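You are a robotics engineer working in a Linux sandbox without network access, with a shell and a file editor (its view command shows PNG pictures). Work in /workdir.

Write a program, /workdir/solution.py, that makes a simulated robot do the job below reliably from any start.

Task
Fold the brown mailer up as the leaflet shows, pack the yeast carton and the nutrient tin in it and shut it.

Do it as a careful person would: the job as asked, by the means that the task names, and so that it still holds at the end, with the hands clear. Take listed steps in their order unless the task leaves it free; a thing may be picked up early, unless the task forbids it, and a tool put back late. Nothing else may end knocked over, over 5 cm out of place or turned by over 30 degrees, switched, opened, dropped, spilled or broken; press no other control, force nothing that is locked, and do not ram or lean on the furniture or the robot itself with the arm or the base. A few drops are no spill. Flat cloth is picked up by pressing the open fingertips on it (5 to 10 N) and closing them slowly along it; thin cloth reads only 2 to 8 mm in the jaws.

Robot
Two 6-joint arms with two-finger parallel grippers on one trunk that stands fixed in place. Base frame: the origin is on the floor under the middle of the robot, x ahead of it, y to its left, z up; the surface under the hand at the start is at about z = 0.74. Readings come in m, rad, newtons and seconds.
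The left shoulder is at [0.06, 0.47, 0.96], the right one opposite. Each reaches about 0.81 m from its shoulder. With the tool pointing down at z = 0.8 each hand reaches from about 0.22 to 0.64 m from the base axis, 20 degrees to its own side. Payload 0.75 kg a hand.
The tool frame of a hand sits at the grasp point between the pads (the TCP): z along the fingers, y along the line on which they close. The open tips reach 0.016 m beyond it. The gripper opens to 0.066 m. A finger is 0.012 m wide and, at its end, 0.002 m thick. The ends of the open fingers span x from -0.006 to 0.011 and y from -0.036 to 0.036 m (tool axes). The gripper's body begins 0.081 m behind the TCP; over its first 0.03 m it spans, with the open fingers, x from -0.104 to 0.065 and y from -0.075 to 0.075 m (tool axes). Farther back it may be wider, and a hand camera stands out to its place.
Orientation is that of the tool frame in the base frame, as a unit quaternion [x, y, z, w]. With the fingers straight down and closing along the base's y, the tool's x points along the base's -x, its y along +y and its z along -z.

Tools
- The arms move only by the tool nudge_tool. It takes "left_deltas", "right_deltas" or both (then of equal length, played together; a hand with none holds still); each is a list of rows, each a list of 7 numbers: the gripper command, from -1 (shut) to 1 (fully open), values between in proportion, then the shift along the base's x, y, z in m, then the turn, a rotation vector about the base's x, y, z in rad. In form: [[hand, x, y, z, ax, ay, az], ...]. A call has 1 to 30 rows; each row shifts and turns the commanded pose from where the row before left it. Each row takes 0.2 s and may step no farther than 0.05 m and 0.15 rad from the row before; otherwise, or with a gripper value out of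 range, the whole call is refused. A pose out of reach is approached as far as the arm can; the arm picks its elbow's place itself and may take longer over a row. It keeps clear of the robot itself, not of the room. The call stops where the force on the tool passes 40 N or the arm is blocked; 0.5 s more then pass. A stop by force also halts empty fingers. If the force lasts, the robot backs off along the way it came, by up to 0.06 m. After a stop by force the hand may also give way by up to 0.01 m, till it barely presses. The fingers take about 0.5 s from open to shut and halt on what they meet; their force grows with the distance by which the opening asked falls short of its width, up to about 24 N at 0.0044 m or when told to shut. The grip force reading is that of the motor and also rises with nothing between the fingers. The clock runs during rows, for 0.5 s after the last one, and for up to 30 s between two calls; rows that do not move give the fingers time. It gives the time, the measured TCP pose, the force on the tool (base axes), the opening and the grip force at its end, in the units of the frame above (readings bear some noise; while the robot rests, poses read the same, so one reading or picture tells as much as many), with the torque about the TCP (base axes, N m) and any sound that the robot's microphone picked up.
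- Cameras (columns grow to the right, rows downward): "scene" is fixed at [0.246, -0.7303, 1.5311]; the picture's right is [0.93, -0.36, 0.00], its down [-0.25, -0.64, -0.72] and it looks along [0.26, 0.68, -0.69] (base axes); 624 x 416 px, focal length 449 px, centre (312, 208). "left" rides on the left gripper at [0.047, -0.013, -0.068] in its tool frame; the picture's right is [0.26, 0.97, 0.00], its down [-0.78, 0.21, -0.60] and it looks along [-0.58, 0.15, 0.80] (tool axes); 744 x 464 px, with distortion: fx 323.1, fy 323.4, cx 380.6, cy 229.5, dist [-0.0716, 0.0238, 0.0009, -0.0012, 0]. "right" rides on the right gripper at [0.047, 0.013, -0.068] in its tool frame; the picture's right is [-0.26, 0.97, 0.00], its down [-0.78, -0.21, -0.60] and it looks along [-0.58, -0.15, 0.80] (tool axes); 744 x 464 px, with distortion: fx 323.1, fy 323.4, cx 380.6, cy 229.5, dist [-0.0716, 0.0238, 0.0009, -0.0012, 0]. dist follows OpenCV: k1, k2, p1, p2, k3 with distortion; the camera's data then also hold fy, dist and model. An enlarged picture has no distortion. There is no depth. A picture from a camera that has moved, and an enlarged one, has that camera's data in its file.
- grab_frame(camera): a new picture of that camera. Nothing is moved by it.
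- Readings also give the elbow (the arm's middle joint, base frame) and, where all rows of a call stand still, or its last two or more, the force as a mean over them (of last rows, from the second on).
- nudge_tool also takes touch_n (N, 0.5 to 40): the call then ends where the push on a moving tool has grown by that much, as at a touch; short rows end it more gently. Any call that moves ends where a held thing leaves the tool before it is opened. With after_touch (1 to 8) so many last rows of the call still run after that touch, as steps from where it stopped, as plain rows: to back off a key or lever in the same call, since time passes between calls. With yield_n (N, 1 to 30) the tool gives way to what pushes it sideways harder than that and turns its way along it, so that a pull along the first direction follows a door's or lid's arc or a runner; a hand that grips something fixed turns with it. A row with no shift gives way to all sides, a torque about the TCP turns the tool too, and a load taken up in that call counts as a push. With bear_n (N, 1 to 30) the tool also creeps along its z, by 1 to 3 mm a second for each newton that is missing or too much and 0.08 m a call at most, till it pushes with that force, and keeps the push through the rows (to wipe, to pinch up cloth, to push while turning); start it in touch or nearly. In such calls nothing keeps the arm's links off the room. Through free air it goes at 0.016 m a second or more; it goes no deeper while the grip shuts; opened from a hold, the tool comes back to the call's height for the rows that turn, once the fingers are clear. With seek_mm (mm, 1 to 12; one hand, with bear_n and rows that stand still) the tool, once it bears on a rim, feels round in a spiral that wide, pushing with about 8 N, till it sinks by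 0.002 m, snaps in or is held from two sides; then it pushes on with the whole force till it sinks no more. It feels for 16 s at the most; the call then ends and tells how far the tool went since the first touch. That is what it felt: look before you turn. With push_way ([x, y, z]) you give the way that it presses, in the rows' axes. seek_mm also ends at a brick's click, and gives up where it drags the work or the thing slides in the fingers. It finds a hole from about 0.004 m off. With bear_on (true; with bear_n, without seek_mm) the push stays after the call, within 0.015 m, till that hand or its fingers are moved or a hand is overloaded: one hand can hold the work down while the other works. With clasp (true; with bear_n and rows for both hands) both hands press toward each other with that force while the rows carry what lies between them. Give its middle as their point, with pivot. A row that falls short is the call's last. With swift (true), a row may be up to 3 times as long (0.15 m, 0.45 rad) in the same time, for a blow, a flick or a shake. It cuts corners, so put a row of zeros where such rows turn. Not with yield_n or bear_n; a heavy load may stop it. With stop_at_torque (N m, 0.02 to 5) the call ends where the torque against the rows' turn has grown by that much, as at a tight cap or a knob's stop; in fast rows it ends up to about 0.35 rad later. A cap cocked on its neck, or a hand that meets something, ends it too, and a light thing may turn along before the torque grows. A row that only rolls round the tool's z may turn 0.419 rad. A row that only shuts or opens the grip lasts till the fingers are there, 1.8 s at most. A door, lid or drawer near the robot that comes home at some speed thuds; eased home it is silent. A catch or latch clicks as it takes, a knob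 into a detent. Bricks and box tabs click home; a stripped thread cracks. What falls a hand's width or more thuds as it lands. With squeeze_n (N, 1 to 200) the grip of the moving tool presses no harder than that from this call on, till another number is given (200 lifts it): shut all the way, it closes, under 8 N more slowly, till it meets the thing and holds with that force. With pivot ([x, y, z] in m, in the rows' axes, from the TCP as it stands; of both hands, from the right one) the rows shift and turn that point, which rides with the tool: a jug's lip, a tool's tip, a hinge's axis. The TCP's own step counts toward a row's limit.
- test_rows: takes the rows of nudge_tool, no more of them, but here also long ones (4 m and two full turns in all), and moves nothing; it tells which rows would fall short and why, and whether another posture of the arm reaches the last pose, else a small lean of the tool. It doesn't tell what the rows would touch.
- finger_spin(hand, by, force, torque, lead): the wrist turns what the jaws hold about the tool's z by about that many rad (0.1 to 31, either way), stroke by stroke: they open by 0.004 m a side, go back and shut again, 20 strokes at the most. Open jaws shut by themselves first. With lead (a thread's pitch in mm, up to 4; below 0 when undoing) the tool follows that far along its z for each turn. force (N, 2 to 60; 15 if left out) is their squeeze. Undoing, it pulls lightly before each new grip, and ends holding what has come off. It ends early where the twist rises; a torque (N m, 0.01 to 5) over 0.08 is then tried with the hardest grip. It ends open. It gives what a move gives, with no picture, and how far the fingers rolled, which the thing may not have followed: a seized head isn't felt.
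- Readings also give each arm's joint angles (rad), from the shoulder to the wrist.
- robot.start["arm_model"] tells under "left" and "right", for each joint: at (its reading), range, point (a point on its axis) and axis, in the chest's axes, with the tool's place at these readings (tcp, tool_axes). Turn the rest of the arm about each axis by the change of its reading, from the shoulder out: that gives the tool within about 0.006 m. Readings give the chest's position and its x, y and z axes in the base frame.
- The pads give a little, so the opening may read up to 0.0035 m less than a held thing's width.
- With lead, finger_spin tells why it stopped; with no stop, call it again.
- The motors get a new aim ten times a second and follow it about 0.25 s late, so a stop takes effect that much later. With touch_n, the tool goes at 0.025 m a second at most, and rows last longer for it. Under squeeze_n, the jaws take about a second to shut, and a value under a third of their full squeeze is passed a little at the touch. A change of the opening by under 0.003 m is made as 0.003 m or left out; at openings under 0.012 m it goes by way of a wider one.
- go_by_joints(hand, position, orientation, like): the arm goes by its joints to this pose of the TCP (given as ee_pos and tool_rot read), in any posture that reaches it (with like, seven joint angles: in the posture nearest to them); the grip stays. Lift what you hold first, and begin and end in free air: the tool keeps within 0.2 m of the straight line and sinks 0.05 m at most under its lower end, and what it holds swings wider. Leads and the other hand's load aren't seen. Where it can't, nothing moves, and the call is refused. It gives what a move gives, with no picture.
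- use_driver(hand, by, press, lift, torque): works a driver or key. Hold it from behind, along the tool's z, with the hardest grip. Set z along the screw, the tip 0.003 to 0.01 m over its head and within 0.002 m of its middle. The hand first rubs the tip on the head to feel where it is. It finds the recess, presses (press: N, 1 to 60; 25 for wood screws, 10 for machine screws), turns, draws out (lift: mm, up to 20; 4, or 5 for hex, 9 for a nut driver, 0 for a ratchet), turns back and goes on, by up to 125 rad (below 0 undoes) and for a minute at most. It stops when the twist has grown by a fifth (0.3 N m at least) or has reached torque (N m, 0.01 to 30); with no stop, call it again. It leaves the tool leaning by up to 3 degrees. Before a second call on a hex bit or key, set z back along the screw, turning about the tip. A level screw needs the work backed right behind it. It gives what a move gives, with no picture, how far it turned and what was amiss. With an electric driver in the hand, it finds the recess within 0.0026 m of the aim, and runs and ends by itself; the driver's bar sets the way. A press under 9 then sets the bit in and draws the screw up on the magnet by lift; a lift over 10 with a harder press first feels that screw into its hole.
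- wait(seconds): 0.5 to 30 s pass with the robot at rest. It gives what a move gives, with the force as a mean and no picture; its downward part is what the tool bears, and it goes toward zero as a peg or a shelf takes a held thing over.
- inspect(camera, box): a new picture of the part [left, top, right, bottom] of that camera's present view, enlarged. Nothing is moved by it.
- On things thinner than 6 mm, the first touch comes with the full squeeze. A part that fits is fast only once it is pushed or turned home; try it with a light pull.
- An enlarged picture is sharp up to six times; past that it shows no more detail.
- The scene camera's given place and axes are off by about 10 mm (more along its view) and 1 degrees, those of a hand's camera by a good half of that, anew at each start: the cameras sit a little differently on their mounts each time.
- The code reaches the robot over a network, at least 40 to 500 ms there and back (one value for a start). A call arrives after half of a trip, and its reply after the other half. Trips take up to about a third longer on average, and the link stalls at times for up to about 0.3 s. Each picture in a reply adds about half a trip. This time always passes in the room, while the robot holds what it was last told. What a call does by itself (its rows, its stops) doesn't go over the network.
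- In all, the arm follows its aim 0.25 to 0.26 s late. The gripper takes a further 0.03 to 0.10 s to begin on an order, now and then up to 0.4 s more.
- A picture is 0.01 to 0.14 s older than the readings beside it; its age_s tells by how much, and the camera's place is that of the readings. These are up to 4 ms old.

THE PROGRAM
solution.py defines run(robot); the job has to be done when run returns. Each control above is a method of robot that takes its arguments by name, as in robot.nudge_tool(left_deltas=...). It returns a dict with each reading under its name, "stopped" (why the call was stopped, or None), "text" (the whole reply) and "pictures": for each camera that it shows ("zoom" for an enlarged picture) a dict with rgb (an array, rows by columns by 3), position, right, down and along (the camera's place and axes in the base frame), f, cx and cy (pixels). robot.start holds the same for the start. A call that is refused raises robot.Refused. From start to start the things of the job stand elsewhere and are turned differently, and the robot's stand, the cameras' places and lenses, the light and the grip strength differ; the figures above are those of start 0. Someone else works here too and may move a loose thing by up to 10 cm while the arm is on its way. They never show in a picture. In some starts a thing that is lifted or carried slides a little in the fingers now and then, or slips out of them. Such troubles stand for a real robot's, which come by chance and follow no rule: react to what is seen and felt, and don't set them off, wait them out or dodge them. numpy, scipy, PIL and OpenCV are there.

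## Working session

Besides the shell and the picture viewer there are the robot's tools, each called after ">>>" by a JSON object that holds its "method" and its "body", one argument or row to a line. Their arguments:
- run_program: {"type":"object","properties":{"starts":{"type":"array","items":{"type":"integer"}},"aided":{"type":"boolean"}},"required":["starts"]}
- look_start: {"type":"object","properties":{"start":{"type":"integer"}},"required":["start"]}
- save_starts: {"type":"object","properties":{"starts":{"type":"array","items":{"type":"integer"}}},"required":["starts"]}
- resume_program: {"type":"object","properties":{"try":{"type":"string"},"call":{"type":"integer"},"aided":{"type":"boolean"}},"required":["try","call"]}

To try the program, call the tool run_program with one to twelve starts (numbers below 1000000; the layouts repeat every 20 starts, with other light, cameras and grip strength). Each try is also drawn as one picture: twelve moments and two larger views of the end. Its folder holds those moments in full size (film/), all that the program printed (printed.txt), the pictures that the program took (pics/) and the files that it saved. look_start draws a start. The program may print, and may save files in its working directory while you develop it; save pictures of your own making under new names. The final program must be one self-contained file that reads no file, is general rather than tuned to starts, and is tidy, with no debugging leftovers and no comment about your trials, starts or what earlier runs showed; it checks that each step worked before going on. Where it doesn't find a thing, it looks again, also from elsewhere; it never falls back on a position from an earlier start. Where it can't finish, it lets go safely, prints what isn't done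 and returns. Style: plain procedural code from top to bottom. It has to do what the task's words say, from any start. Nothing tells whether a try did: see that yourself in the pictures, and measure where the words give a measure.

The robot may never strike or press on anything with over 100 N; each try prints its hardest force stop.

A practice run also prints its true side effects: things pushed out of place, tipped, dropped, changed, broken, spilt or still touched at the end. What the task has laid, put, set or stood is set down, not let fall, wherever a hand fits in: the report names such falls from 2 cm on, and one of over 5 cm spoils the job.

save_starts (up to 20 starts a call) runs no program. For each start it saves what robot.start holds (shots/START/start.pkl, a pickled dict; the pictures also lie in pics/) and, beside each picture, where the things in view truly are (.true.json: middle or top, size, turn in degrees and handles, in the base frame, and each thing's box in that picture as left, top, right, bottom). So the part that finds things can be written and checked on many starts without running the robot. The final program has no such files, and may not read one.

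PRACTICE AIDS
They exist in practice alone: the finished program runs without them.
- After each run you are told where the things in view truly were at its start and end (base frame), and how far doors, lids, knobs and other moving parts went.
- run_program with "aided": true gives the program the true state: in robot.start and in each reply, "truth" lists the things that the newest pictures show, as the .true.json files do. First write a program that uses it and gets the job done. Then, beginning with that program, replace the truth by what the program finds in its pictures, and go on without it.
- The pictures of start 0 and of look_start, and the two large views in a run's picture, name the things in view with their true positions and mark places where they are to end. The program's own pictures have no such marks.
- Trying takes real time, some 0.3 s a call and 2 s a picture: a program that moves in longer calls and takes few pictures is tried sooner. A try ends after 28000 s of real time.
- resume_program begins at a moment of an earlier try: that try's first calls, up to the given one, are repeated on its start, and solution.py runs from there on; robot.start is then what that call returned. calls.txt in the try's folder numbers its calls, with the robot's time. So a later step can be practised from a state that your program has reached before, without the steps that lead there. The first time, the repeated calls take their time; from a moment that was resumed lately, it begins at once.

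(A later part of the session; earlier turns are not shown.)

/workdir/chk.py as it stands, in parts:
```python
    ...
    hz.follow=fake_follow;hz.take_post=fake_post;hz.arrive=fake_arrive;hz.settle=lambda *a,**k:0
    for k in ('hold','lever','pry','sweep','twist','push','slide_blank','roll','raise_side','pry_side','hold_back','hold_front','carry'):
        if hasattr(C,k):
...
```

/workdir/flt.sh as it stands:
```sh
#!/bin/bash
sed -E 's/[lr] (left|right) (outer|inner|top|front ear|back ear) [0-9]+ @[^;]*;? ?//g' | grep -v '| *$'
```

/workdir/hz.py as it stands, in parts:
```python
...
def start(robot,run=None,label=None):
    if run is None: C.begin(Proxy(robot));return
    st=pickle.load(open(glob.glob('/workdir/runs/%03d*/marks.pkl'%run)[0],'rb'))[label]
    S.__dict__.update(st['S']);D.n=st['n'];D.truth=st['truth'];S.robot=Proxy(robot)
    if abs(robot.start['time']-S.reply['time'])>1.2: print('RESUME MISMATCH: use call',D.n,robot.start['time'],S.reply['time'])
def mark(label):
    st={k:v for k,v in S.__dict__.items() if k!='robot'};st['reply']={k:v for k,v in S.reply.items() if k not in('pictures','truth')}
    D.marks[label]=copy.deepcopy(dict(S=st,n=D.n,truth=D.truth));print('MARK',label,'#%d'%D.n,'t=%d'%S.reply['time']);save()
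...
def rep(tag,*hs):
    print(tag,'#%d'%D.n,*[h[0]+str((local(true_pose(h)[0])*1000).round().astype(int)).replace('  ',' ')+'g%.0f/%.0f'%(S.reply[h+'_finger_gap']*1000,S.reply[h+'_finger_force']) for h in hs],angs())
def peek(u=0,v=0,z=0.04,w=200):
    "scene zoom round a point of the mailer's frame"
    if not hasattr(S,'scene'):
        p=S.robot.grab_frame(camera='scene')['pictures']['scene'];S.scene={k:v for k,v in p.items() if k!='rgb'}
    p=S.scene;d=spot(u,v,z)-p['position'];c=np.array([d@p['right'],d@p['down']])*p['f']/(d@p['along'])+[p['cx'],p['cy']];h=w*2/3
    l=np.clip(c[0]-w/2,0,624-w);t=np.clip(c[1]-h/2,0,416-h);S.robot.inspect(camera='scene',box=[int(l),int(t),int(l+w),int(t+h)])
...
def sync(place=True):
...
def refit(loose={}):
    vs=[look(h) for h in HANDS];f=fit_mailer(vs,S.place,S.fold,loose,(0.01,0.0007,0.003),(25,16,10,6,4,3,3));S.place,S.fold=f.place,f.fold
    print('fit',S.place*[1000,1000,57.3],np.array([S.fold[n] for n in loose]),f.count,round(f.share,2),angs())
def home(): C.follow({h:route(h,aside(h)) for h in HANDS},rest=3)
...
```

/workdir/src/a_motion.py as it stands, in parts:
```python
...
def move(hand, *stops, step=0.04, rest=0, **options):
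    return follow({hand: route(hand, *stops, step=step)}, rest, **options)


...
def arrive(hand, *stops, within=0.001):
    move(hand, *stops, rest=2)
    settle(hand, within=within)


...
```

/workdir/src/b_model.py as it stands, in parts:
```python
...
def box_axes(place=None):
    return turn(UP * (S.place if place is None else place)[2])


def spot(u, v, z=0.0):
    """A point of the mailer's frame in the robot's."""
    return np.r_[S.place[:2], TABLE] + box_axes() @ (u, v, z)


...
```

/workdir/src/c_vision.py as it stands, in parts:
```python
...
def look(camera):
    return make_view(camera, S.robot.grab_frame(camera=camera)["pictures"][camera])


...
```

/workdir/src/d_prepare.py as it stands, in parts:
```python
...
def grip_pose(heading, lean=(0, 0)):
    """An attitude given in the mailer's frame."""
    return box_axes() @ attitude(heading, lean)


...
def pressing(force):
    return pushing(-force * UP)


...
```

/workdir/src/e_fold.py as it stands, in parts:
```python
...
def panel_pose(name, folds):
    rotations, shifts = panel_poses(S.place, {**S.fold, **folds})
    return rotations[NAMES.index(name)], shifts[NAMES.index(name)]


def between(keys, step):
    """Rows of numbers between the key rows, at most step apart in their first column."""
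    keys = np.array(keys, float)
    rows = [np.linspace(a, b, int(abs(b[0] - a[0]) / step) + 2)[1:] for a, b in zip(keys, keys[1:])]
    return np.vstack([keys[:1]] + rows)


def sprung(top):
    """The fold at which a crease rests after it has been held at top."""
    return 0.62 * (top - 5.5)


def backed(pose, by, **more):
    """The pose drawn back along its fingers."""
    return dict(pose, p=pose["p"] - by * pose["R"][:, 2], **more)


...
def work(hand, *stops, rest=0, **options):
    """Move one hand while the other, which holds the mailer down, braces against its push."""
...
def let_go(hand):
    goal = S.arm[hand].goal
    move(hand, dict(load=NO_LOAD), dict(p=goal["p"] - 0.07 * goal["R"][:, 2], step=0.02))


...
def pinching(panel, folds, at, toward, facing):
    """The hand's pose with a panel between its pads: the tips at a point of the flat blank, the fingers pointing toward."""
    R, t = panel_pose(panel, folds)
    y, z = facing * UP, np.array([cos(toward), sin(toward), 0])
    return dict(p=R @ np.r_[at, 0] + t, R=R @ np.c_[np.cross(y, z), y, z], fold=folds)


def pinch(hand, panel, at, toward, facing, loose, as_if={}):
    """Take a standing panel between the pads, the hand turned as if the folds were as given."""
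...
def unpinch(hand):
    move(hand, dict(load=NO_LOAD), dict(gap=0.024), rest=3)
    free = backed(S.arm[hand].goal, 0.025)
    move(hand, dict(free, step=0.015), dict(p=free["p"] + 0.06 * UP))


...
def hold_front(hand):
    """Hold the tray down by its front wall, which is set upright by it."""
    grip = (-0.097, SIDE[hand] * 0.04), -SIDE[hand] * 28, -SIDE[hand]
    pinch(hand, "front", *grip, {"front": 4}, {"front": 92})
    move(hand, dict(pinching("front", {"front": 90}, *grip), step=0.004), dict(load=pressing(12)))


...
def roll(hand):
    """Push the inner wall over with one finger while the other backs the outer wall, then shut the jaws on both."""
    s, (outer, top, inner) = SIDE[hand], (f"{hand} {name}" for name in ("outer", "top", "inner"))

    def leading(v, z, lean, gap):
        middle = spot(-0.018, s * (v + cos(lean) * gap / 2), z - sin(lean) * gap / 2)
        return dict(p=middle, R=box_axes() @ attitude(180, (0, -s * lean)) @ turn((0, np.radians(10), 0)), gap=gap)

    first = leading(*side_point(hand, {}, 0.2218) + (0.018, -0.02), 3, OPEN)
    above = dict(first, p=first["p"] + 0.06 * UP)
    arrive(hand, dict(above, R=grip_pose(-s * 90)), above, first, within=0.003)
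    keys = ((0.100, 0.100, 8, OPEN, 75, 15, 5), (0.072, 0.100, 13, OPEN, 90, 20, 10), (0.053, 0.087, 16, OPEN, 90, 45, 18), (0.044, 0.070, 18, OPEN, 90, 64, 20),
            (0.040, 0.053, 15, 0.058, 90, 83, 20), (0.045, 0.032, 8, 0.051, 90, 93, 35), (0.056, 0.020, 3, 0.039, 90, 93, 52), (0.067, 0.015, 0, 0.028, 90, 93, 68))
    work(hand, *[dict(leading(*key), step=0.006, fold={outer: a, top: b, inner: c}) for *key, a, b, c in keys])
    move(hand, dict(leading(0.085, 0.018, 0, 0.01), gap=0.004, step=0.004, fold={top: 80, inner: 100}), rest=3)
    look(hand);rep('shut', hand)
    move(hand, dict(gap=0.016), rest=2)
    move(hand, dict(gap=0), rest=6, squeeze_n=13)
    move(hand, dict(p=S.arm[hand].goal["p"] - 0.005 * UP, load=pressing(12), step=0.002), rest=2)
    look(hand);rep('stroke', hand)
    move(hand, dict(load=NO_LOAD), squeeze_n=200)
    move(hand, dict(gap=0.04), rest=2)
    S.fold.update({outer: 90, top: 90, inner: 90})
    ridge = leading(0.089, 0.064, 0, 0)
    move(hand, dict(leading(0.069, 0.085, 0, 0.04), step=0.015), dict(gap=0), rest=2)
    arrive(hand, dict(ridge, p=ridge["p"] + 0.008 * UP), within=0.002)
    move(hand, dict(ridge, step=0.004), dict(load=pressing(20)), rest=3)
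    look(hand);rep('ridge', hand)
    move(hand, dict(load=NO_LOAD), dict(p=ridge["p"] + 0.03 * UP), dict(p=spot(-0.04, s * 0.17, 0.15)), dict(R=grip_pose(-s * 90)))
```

>>> {"method": "resume_program", "body": {
  "try": "047_start0",
  "call": 387,
  "aided": true
}}

```text
start 0: the program ran to its end; ended at 834 s after 53 calls; force stops 0; side effects: none; picture: runs/048_start0/film.png
truly, at the start (base frame, m): brown mailer middle [0.336, 0.055, 0.741], turned -100.0 degrees; yeast carton middle [0.536, 0.36, 0.749], turned -179.0 degrees; brown mailer inside top [0.34, 0.054, 0.743], turned -100.0 degrees; nutrient tin middle [0.466, -0.263, 0.749], turned 156.0 degrees; brown mailer left outer wall middle [0.357, 0.177, 0.741], turned to 0.0 degrees (shut 90.0, open 0.0); brown mailer left front ear middle [0.267, 0.186, 0.741], turned to -0.0 degrees (shut 90.0, open 0.0); brown mailer left wall top middle [0.363, 0.21, 0.741], turned to 0.0 degrees (shut 90.0, open 0.0); brown mailer left inner wall middle [0.369, 0.243, 0.741], turned to 0.0 degrees (shut 90.0, open 0.0); brown mailer front wall middle [0.245, 0.071, 0.741], turned to 0.0 degrees (shut 90.0, open 0.0); brown mailer left back ear middle [0.445, 0.155, 0.741], turned to 0.0 degrees (shut 90.0, open 0.0); brown mailer right outer wall middle [0.314, -0.067, 0.741], turned to 0.0 degrees (shut 90.0, open 0.0); brown mailer right front ear middle [0.226, -0.045, 0.741], turned to -0.0 degrees (shut 90.0, open 0.0); brown mailer right wall top middle [0.309, -0.101, 0.741], turned to 0.0 degrees (shut 90.0, open 0.0); brown mailer right inner wall middle [0.303, -0.134, 0.741], turned to 0.0 degrees (shut 90.0, open 0.0); brown mailer back wall middle [0.427, 0.039,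 0.741], turned to -0.0 degrees (shut 90.0, open 0.0); brown mailer right back ear middle [0.405, -0.076, 0.741], turned to 0.0 degrees (shut 90.0, open 0.0)
truly, at the end (base frame, m): brown mailer middle [0.351, 0.071, 0.741], turned -88.0 degrees; yeast carton middle [0.536, 0.36, 0.749], turned -179.0 degrees; brown mailer inside top [0.355, 0.071, 0.743], turned -88.0 degrees; nutrient tin middle [0.466, -0.263, 0.749], turned 156.0 degrees; brown mailer left lid wing middle [0.402, 0.177, 0.863], turned to 0.8 degrees (shut 90.0, open 0.0); brown mailer left wall top middle [0.349, 0.161, 0.803], turned to 89.3 degrees (shut 90.0, open 0.0); brown mailer right lid wing middle [0.408, -0.032, 0.863], turned to 0.0 degrees (shut 90.0, open 0.0); brown mailer left inner wall middle [0.349, 0.157, 0.773], turned to 90.0 degrees (shut 90.0, open 0.0); brown mailer right wall top middle [0.354, -0.019, 0.803], turned to 81.1 degrees (shut 90.0, open 0.0); brown mailer left back ear middle [0.383, 0.162, 0.771], turned to 89.5 degrees (shut 90.0, open 0.0); brown mailer right outer wall middle [0.354, -0.023, 0.772], turned to 89.6 degrees (shut 90.0, open 0.0); brown mailer tuck flap middle [0.395, 0.072, 0.948], turned to -0.0 degrees (shut 90.0, open 0.0); brown mailer right inner wall middle [0.354, -0.016, 0.774], turned to 98.1 degrees (shut 90.0, open 0.0); brown mailer lid middle [0.406, 0.072, 0.862], turned to 7.9 degrees (shut 90.0, open 0.0); brown mailer front wall middle [0.29, 0.069, 0.772], turned to 89.7 degrees (shut 90.0, open 0.0); brown mailer back wall middle [0.413, 0.072, 0.772], turned to 89.4 degrees (shut 90.0, open 0.0)
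truly, parts that move: brown mailer left outer wall turns from 90 (shut) to 0 (open) degrees: 0 at the start, 0 to 90.4 on the way, 89.5 at the end; brown mailer left front ear turns from 90 (shut) to 0 (open) degrees: -0 at the start, -0 to 90.1 on the way, 89.5 at the end; brown mailer left wall top turns from 90 (shut) to 0 (open) degrees: 0 at the start, 0 to 95 on the way, 89.3 at the end; brown mailer left inner wall turns from 90 (shut) to 0 (open) degrees: 0 at the start, 0 to 109.7 on the way, 90 at the end; brown mailer front wall turns from 90 (shut) to 0 (open) degrees: 0 at the start, 0 to 89.8 on the way, 89.7 at the end; brown mailer left back ear turns from 90 (shut) to 0 (open) degrees: 0 at the start, 0 to 90.1 on the way, 89.5 at the end; brown mailer right outer wall turns from 90 (shut) to 0 (open) degrees: 0 at the start, 0 to 90.4 on the way, 89.6 at the end; brown mailer right front ear turns from 90 (shut) to 0 (open) degrees: -0 at the start, -0 to 90 on the way, 89.6 at the end
glance [-1.1  2.6  0. ] [86.] 40 0.89 B=88 F=88 Lid=8 lfe=90 liw=90 low=90 lwt=89 rbe=76 rfe=84 @356,67,2
glance [ 0.4  1.7 -0.3] [] 80 0.9 B=88 F=90 Lid=8 lfe=90 liw=90 low=90 lwt=89 rbe=76 rfe=84 @355,66,1
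glance [-1.7  2.9  0.2] [14.2] 90 0.95 B=88 F=90 Lid=8 lfe=90 liw=90 low=90 lwt=89 rfe=84 riw=2 rwt=13 @353,70,2
pinched #410 r[ -33 -164  40]g2/24 B=88 F=90 Lid=8 liw=90 lwt=89 rbe=76 rfe=84 riw=16 row=13 rwt=38 @352,69,1
80 #412 r[ -32 -110 101]g2/24 B=88 F=90 Lid=8 liw=90 lwt=89 rbe=88 rfe=88 row=72 rwt=10 @353,68,2 tilt4
sync #416 B=88 F=90 Lid=8 lbe=90 lfe=90 liw=90 low=90 lwt=89 rbe=85 rfe=88 riw=5 row=36 rwt=18 @351,68,1 tilt3 unseen ['Tk', 'lfe', 'lbe', 'low']
MARK raised #416 t=777
shut #421 r[-21 -87 17]g8/24 B=88 F=90 Lid=8 liw=90 lwt=89 rbe=90 riw=110 row=90 rwt=70 @351,72,2
TXT #424 heard: click, click
stroke #425 r[-20 -87  9]g9/12 B=89 F=90 Lid=8 liw=90 lwt=89 rbe=90 riw=100 row=90 rwt=80 @351,71,2
ridge #435 r[-19 -88 63]g0/16 B=89 F=90 Lid=8 lfe=90 liw=90 lwt=89 rbe=90 riw=98 row=90 rwt=81 @351,71,1
sync #440 B=89 F=90 Lid=8 lbe=90 lfe=90 liw=90 low=90 lwt=89 rbe=90 rfe=90 riw=98 row=90 rwt=81 @351,71,2 unseen ['lbe', 'low', 'rfe', 'rbe']
MARK tray #440 t=833
```

```bash
cd /workdir
python3 - <<'E'
s=open('src/e_fold.py').read()
s=s.replace("ridge = leading(0.089, 0.064, 0, 0)","ridge = leading(0.0868, 0.064, 0, 0)").replace("dict(load=pressing(20)), rest=3)","dict(load=pressing(24)), rest=3)")
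open('src/e_fold.py','w').write(s)
open('src/f_lid.py','w').write('''

def fold_wing(hand, top=160):
    """Pinch a wing and turn it square to the lid, then push it on with the outer finger, so that it rests square."""
    s, wing, lid = SIDE[hand], hand + " wing", S.fold["lid"]
    grip = (0.193, s * 0.118), 180 + s * 25, -s
    pinch(hand, wing, *grip, {"lid": 4})
    lid = S.fold["lid"]
    move(hand, *[pinching(wing, {wing: angle}, *grip) for angle in np.linspace(S.fold[wing], 92, 16)])
    R = S.arm[hand].goal["R"]
    look(hand);rep('twisted', hand)

    def pushed(angle, gap=0.04):
        folds = {wing: angle, "lid": lid + 12 * min(0, cos(angle))}
        axes, t = panel_pose(wing, folds)
        inward = box_axes() @ (0.006 * min(0, cos(angle)), -s * gap / 2, 0)
        return dict(p=axes @ np.r_[grip[0], -BOARD / 2] + t + inward, R=R, gap=gap, fold=folds)

    move(hand, dict(gap=0.012), pushed(92))
    work(hand, *map(pushed, np.linspace(92, top, 12)), rest=18)
    look(hand);rep('pushed', hand)
    work(hand, *map(pushed, np.linspace(top, 75, 9)))
    free = backed(S.arm[hand].goal, 0.05, step=0.02)
    move(hand, free, dict(p=free["p"] + box_axes() @ (-0.03, s * 0.06, 0.03)))
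    S.fold.update({wing: sprung(top), "lid": lid})


def crease_tuck(hand, top=62):
    """Pinch the tuck flap and turn it past the point where its crease gives."""
    grip = (0.268, SIDE[hand] * 0.035), 180, -SIDE[hand]
    pinch(hand, "tuck", *grip, {"lid": 4})
    lid = S.fold["lid"]
    move(hand, *[pinching("tuck", {"tuck": angle, "lid": lid - 0.12 * angle}, *grip) for angle in np.linspace(0, top, 14)], rest=8)
    look(hand);rep('tuck', hand)
    move(hand, *[pinching("tuck", {"tuck": angle, "lid": lid - 0.12 * (angle - 30)}, *grip) for angle in np.linspace(top, 30, 6)])
    unpinch(hand)
    S.fold.update(tuck=30, lid=lid)


def hold_ridge(hand):
    """Press the tray on the table with one fingertip on a side wall, the hand leant clear of the lid's way."""
    s = SIDE[hand]
    R = grip_pose(0, (0, -s * 32))
    down = dict(p=spot(0, s * 0.0915, 0.064) + s * R[:, 1] * 0.011, R=R, gap=0.02)
    arrive(hand, backed(down, 0.06), dict(p=down["p"] + 0.008 * UP, step=0.02))
    move(hand, dict(down, step=0.004), dict(load=pressing(16)))


def straddling(hand, lid, tuck, lean, gap):
    """The pose with the front fingertip on the tuck flap."""
    folds = {"lid": lid, "tuck": tuck}
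    axes, t = panel_pose("tuck", folds)
    R = grip_pose(-SIDE[hand] * 90, (lean, 0))
    return dict(p=axes @ (0.2744, SIDE[hand] * 0.01, -BOARD / 2) + t + box_axes() @ (cos(lean), 0, sin(lean)) * gap / 2, R=R, gap=gap, fold=folds)


def shut_lid(hand):
    """One fingertip folds the tuck flap and leads it inside the front wall, the other pushes the lid down after it."""
    def on_lid(lid, lean, gap, force=0):
        axes, t = panel_pose("lid", {"lid": lid})
        p = axes @ (0.205, SIDE[hand] * 0.01, -BOARD / 2) + t - box_axes() @ (cos(lean), 0, sin(lean)) * gap / 2
        return dict(p=p, R=grip_pose(-SIDE[hand] * 90, (lean, 0)), gap=gap, load=pressing(force), fold={"lid": lid, "tuck": 90 + (90 - lid) * 0.4})

    lid, tuck = S.fold["lid"], S.fold["tuck"]
    first = straddling(hand, lid, tuck - 15, 0, 0.05)
    arrive(hand, backed(first, 0.06), first, within=0.002)
    for keys in ([(0, lid, tuck, 0, 0.05), (12, lid + 4, 70, -5, 0.05), (24, 32, 88, -15, 0.05)], [(24, 32, 88, -15, 0.05), (32, 48, 100, -2, 0.046), (40, 62, 110, 17, 0.04)],
                 [(40, 62, 110, 17, 0.04), (45, 71, 106, 22, 0.04)]):
        work(hand, *[straddling(hand, *key[1:]) for key in between(keys, 1)], rest=1)
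        look(hand);peek(0, 0, 0.06, 160);rep('lid', hand)
    work(hand, dict(on_lid(72, 18, 0.06, 1), step=0.005), *[on_lid(angle, 10, OPEN, 2) for angle in np.linspace(75, 92, 7)], on_lid(92, 10, OPEN, 6), rest=15)
    look(hand);peek(0, 0, 0.06, 160);rep('shut', hand)
    let_go(hand)
''')
s=open('chk.py').read()
s=s.replace("'hold_front','carry'","'hold_front','fold_wing','crease_tuck','hold_ridge','shut_lid','carry'")
open('chk.py','w').write(s)
E
cat > solution.py <<'E'
import sys,re; sys.path.insert(0,'/workdir')
from hz import *
W={'lid':4}
@guarded
def run(robot):
    start(robot,48,'tray')
    refit(W)
    for h in ('right','left'):
        hold_front(OTHER[h]);fold_wing(h)
        if h=='right': unpinch('left');home()
        sync(0);mark(h)
    crease_tuck('left');unpinch('right');home();sync(0);refit(W);mark('tuck')
    hold_ridge('right');shut_lid('left');let_go('right');home();sync(0);peek(0,0,0.04,160);mark('shut')
E
timeout 550 python3 chk.py | ./flt.sh
```

```text
hold_front left | l front 0 @90
fold_wing right | hands 25 @l [-62  40  37]; r right wing 0 @37; l front 0 @[-62  40  37]; 
right | l front 0 @[-62  40  37]; 
hold_front right | r right wing 0 @[-61 -44  45]; r front 0 @90
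fold_wing left | hands 21 @r [-62 -40  37]; l left wing 0 @56; r front 0 @[-62 -40  37]; r right wing 0 @[-62 -40  37]; 
crease_tuck left | hands 19 @l 62 4; l tuck 0 @[ 44  35 207]
tuck | r front 0 @[-62 -40  37]; r right wing 0 @[-62 -46  48]; r tuck 10 @[-62 -52 119]
shut_lid left | l AIR tuck 0 @[ 61  10 212]; l joint -25 @j2 8 15; hands 20 @r [   0 -101   58]; l tuck 1 @8 15; r lid 10 @[   0 -101   58]; l lid 6 @71 106
```

```bash
cd /workdir; python3 - <<'E'
s=open('src/f_lid.py').read()
s=s.replace("grip = (0.268, SIDE[hand] * 0.035), 180, -SIDE[hand]","grip = (0.268, SIDE[hand] * 0.045), 180, SIDE[hand]")
a=s.index('def hold_ridge');
s=s[:a]+'''def hold_rim(hand, u, v, heading, lean):
    """Press the tray on the table with the shut fingers on top of a wall."""
    down = dict(p=spot(u, v, 0.0635), R=grip_pose(heading, lean), gap=0)
    arrive(hand, backed(down, 0.06), dict(p=down["p"] + 0.008 * UP, step=0.02))
    move(hand, dict(down, step=0.004), dict(load=pressing(16)))


def straddling(hand, lid, tuck, lean):
    """The pose with the front fingertip on the tuck flap and the other one at the lid."""
    folds = {"lid": lid, "tuck": tuck}
    (axes, t), (lid_axes, lid_t) = panel_pose("tuck", folds), panel_pose("lid", folds)
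    R, across = grip_pose(SIDE[hand] * 90, (lean, 0)), box_axes() @ (cos(lean), 0, sin(lean))
    front = axes @ (0.2764, SIDE[hand] * 0.02, -BOARD / 2) + t
    gap = ((lid_t - front) @ lid_axes[:, 2] - BOARD / 2) / (across @ lid_axes[:, 2]) + np.interp(lid, (10, 22), (0.015, 0))
    return dict(p=front + across * gap / 2, R=R, gap=gap, fold=folds)


def shut_lid(hand):
    """One fingertip folds the tuck flap and leads it inside the front wall, the other pushes the lid down after it."""
    def on_lid(lid, lean, gap, force=0):
        axes, t = panel_pose("lid", {"lid": lid})
        p = axes @ (0.205, SIDE[hand] * 0.02, -BOARD / 2) + t - box_axes() @ (cos(lean), 0, sin(lean)) * gap / 2
        return dict(p=p, R=grip_pose(SIDE[hand] * 90, (lean, 0)), gap=gap, load=pressing(force), fold={"lid": lid, "tuck": 90 + (90 - lid) * 0.4})

    lid, tuck = S.fold["lid"], S.fold["tuck"]
    first = straddling(hand, lid, tuck, 14)
    first["p"] += box_axes() @ (0.008, 0, 0.004)
    arrive(hand, backed(first, 0.045), first, within=0.002)
    for keys in ([(0, lid, tuck, 14), (12, max(lid, 12), 75, 8), (20, 24, 95, 0)], [(20, 24, 95, 0), (30, 46, 102, 4), (40, 62, 110, 18)], [(40, 62, 110, 18), (45, 71, 106, 22)]):
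        work(hand, *[straddling(hand, *key[1:]) for key in between(keys, 1)], rest=1)
        look(hand);peek(0, 0, 0.06, 160);rep('lid', hand)
    work(hand, dict(on_lid(72, 18, 0.06, 1), step=0.005), *[on_lid(angle, 10, OPEN, 2) for angle in np.linspace(75, 92, 7)], on_lid(92, 10, OPEN, 6), rest=15)
    look(hand);peek(0, 0, 0.06, 160);rep('shut', hand)
    let_go(hand)
'''
open('src/f_lid.py','w').write(s)
s=open('chk.py').read()
s=s.replace("'hold_ridge'","'hold_rim'")
open('chk.py','w').write(s)
E
cat > solution.py <<'E'
import sys,re; sys.path.insert(0,'/workdir')
from hz import *
W={'lid':4}
@guarded
def run(robot):
    start(robot,48,'tray')
    refit(W)
    hold_rim('left',-0.0615,0.05,0,(8,-20));fold_wing('right');let_go('left');home();sync(0);mark('right')
    hold_rim('right',-0.0615,-0.05,0,(20,20));fold_wing('left');sync(0);mark('left')
    move('left',dict(R=grip_pose(45)))
    crease_tuck('left');let_go('right');move('left',dict(R=grip_pose(0)));home();sync(0);refit(W);mark('tuck')
    hold_rim('right',0,-0.091,0,(0,30));move('left',dict(R=grip_pose(45)));shut_lid('left');let_go('right');move('left',dict(R=grip_pose(0)));home();sync(0);peek(0,0,0.04,160);mark('shut')
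E
timeout 550 python3 chk.py | ./flt.sh
```

```text
fold_wing right | hands 8 @r 160 -3; r right wing 0 @37
fold_wing left | hands 19 @r [-62 -50  64]; l left wing 0 @56
crease_tuck left | l joint -684 @j5 62 4; hands 16 @l 62 4; l tuck 0 @[ 44  45 207]
hold_rim right | r tuck 10 @[  0 -91  72]
shut_lid left | l joint 66 @j5 71 106; l tuck 1 @8 30; r tuck 0 @[  0 -91  64]; r lid 8 @[  0 -91  64]; l lid 7 @23 93; r right wing 10 @[  0 -91  64]
```

```bash
cd /workdir && ls && cat solution.py && cat hz.py && wc -l src/*.py
```

```text
__pycache__
ba.py
cal1.py
cal2.py
chk.py
dev.py
fitj.py
fitj2.py
fitj3.py
flt.sh
hz.py
kin.py
lg.py
pics
rect.py
runs
sh.sh
shots
solution.py
src
start0
sv.py
t1.py
t2.py
t3.py
t4.py
t5.py
t6.py
t7.py
tools_sheet.py
top.py
v
vis.py
import sys,re; sys.path.insert(0,'/workdir')
from hz import *
W={'lid':4}
@guarded
def run(robot):
    start(robot,48,'tray')
    refit(W)
    hold_rim('left',-0.0615,0.05,0,(8,-20));fold_wing('right');let_go('left');home();sync(0);mark('right')
    hold_rim('right',-0.0615,-0.05,0,(20,20));fold_wing('left');sync(0);mark('left')
    move('left',dict(R=grip_pose(45)))
    crease_tuck('left');let_go('right');move('left',dict(R=grip_pose(0)));home();sync(0);refit(W);mark('tuck')
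    hold_rim('right',0,-0.091,0,(0,30));move('left',dict(R=grip_pose(45)));shut_lid('left');let_go('right');move('left',dict(R=grip_pose(0)));home();sync(0);peek(0,0,0.04,160);mark('shut')
"""dev harness: loads src/*.py as one module, counts calls, keeps truth, snapshots state at marks"""
import glob, pickle, copy, types, sys, numpy as np, cv2, time
np.set_printoptions(precision=1,suppress=True,linewidth=170)
C=types.ModuleType('core');sys.modules['core']=C
for f in sorted(glob.glob('/workdir/src/*.py')): exec(compile(open(f).read(),f,'exec'),C.__dict__)
globals().update({k:v for k,v in C.__dict__.items() if not k.startswith('__')})
D=types.SimpleNamespace(n=0,truth={},seen=[],marks={},views=[],log=[])
class Proxy:
    def __init__(s,r): s.r=r;s.start=r.start;s.Refused=r.Refused;upd(r.start)
    def __getattr__(s,k):
        def f(**kw):
            r=getattr(s.r,k)(**kw);D.n+=1;upd(r)
            if r.get('stopped'): print('STOP #%d'%D.n,r['stopped'][:120])
            for l in r['text'].split('\n'):
                if any(w in l.lower() for w in('sound','click','thud','short','heard')): print('TXT #%d'%D.n,l[:160])
            if k=='nudge_tool': D.log.append((D.n,{h:dict(goal=a.goal,told=a.told,sag=a.sag,way=a.way,q=a.q) for h,a in S.arm.items()},{k:v for k,v in r.items() if k not in('pictures','truth','text')}))
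            return r
        return f
def upd(r):
    if r.get('truth'):
        for t in r['truth']: D.truth[t['name'].replace('brown mailer ','')]=t
        D.seen=[t['name'].replace('brown mailer ','') for t in r['truth']]
_mv=C.make_view
def _make_view(camera,picture):
    v=_mv(camera,picture);D.views.append((D.n,camera,picture,dict(S.reply,pictures=None,truth=None),copy.deepcopy((S.arm,S.place,S.fold)),copy.deepcopy(D.truth),list(D.seen)));return v
C.make_view=_make_view
def start(robot,run=None,label=None):
    if run is None: C.begin(Proxy(robot));return
    st=pickle.load(open(glob.glob('/workdir/runs/%03d*/marks.pkl'%run)[0],'rb'))[label]
    S.__dict__.update(st['S']);D.n=st['n'];D.truth=st['truth'];S.robot=Proxy(robot)
    if abs(robot.start['time']-S.reply['time'])>1.2: print('RESUME MISMATCH: use call',D.n,robot.start['time'],S.reply['time'])
def mark(label):
    st={k:v for k,v in S.__dict__.items() if k!='robot'};st['reply']={k:v for k,v in S.reply.items() if k not in('pictures','truth')}
    D.marks[label]=copy.deepcopy(dict(S=st,n=D.n,truth=D.truth));print('MARK',label,'#%d'%D.n,'t=%d'%S.reply['time']);save()
def save():
    pickle.dump(D.marks,open('marks.pkl','wb'));pickle.dump(D.views,open('views.pkl','wb'));pickle.dump(D.log,open('log.pkl','wb'))
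SHORT={'front wall':'F','back wall':'B','lid':'Lid','tuck flap':'Tk'}
def angs(T=None,seen=None):
    T=T or D.truth;o=['%s=%.0f'%(SHORT.get(n,''.join(w[0] for w in n.split()[:3])),T[n]['now']) for n in (seen or D.seen) if abs(T[n].get('now',0))>0.9]
    m=T.get('brown mailer')
    return ' '.join(sorted(o))+(' @%d,%d,%d'%(m['centre'][0]*1000,m['centre'][1]*1000,m['yaw']+90)+(' tilt%s'%m['tilt'] if m['tilt'] else '') if m else '')
def local(p): return (p-spot(0,0))@box_axes()
def rep(tag,*hs):
    print(tag,'#%d'%D.n,*[h[0]+str((local(true_pose(h)[0])*1000).round().astype(int)).replace('  ',' ')+'g%.0f/%.0f'%(S.reply[h+'_finger_gap']*1000,S.reply[h+'_finger_force']) for h in hs],angs())
def peek(u=0,v=0,z=0.04,w=200):
    "scene zoom round a point of the mailer's frame"
    if not hasattr(S,'scene'):
        p=S.robot.grab_frame(camera='scene')['pictures']['scene'];S.scene={k:v for k,v in p.items() if k!='rgb'}
    p=S.scene;d=spot(u,v,z)-p['position'];c=np.array([d@p['right'],d@p['down']])*p['f']/(d@p['along'])+[p['cx'],p['cy']];h=w*2/3
    l=np.clip(c[0]-w/2,0,624-w);t=np.clip(c[1]-h/2,0,416-h);S.robot.inspect(camera='scene',box=[int(l),int(t),int(l+w),int(t+h)])
def overlay(view,place=None,fold=None,reach=3):
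    im=view.rgb[...,::-1].astype('u1').copy();poses=panel_poses(S.place if place is None else place,fold or S.fold)
    im[view.hidden>0,0]=110
    for p in pixels(view,edge_points(poses,view.origin,slice(None))[0]): cv2.circle(im,(int(p[0]*16),int(p[1]*16)),14,(0,0,255),-1,cv2.LINE_AA,4)
    for p in match_edges(view,poses,reach).at: cv2.circle(im,(int(p[0]*16),int(p[1]*16)),14,(0,255,0),-1,cv2.LINE_AA,4)
    return im
def load_views(run):
    "yields (n, view, truth, seen) with S set as it was"
    for n,camera,picture,reply,(arm,place,fold),T,seen in pickle.load(open(glob.glob('/workdir/runs/%03d*/views.pkl'%run)[0] if isinstance(run,int) else run+'/views.pkl','rb')):
        S.reply,S.arm,S.place,S.fold=reply,arm,place,fold
        yield n,_mv(camera,picture),T,seen
def sheet(ims,cols=3,w=500,out='/workdir/v/s1.png'):
    ims=[cv2.resize(i,(w,int(w*0.624)),interpolation=cv2.INTER_AREA) for i in ims];ims+=[ims[0]*0]*(-len(ims)%cols)
    cv2.imwrite(out,np.vstack([np.hstack(ims[i:i+cols]) for i in range(0,len(ims),cols)]))
C.rep=rep;C.peek=peek;C.mark=mark;C.D=D;C.angs=angs;C.local=local
TN={'front':'front wall','back':'back wall','lid':'lid','tuck':'tuck flap'}
for h in HANDS: TN.update({h+' front ear':h+' front ear',h+' back ear':h+' back ear',h+' wing':h+' lid wing',h+' outer':h+' outer wall',h+' top':h+' wall top',h+' inner':h+' inner wall'})
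def sync(place=True):
    "aided: take folds (and place) from the truth"
    if getattr(D,'fake',0): return
    S.robot.grab_frame(camera='scene')
    for n,t in TN.items():
        if t in D.truth: S.fold[n]=D.truth[t]['now']
    m=D.truth['brown mailer'];yaw=np.radians(m['yaw']+90)
    if place: S.place=np.array([m['centre'][0],m['centre'][1],yaw])
    print('sync #%d'%D.n,angs(seen=[t for t in TN.values() if t in D.truth]),'unseen',[SHORT.get(t,''.join(w[0] for w in t.split())) for t in TN.values() if t not in D.seen])
C.sync=sync

def refit(loose={}):
    vs=[look(h) for h in HANDS];f=fit_mailer(vs,S.place,S.fold,loose,(0.01,0.0007,0.003),(25,16,10,6,4,3,3));S.place,S.fold=f.place,f.fold
    print('fit',S.place*[1000,1000,57.3],np.array([S.fold[n] for n in loose]),f.count,round(f.share,2),angs())
def home(): C.follow({h:route(h,aside(h)) for h in HANDS},rest=3)
C.TN=TN

def guarded(f):
    def run(robot):
        try: f(robot)
        except Unfinished as e:
            import traceback;print('UNFINISHED',e,[x.name+':%d'%x.lineno for x in traceback.extract_tb(e.__traceback__)[1:]])
            if robot: look('left');look('right');rep('end',*HANDS)
        if robot: save()
    return run
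  209 src/a_motion.py
  110 src/b_model.py
  196 src/c_vision.py
   74 src/d_prepare.py
  354 src/e_fold.py
   73 src/f_lid.py
 1016 total
```

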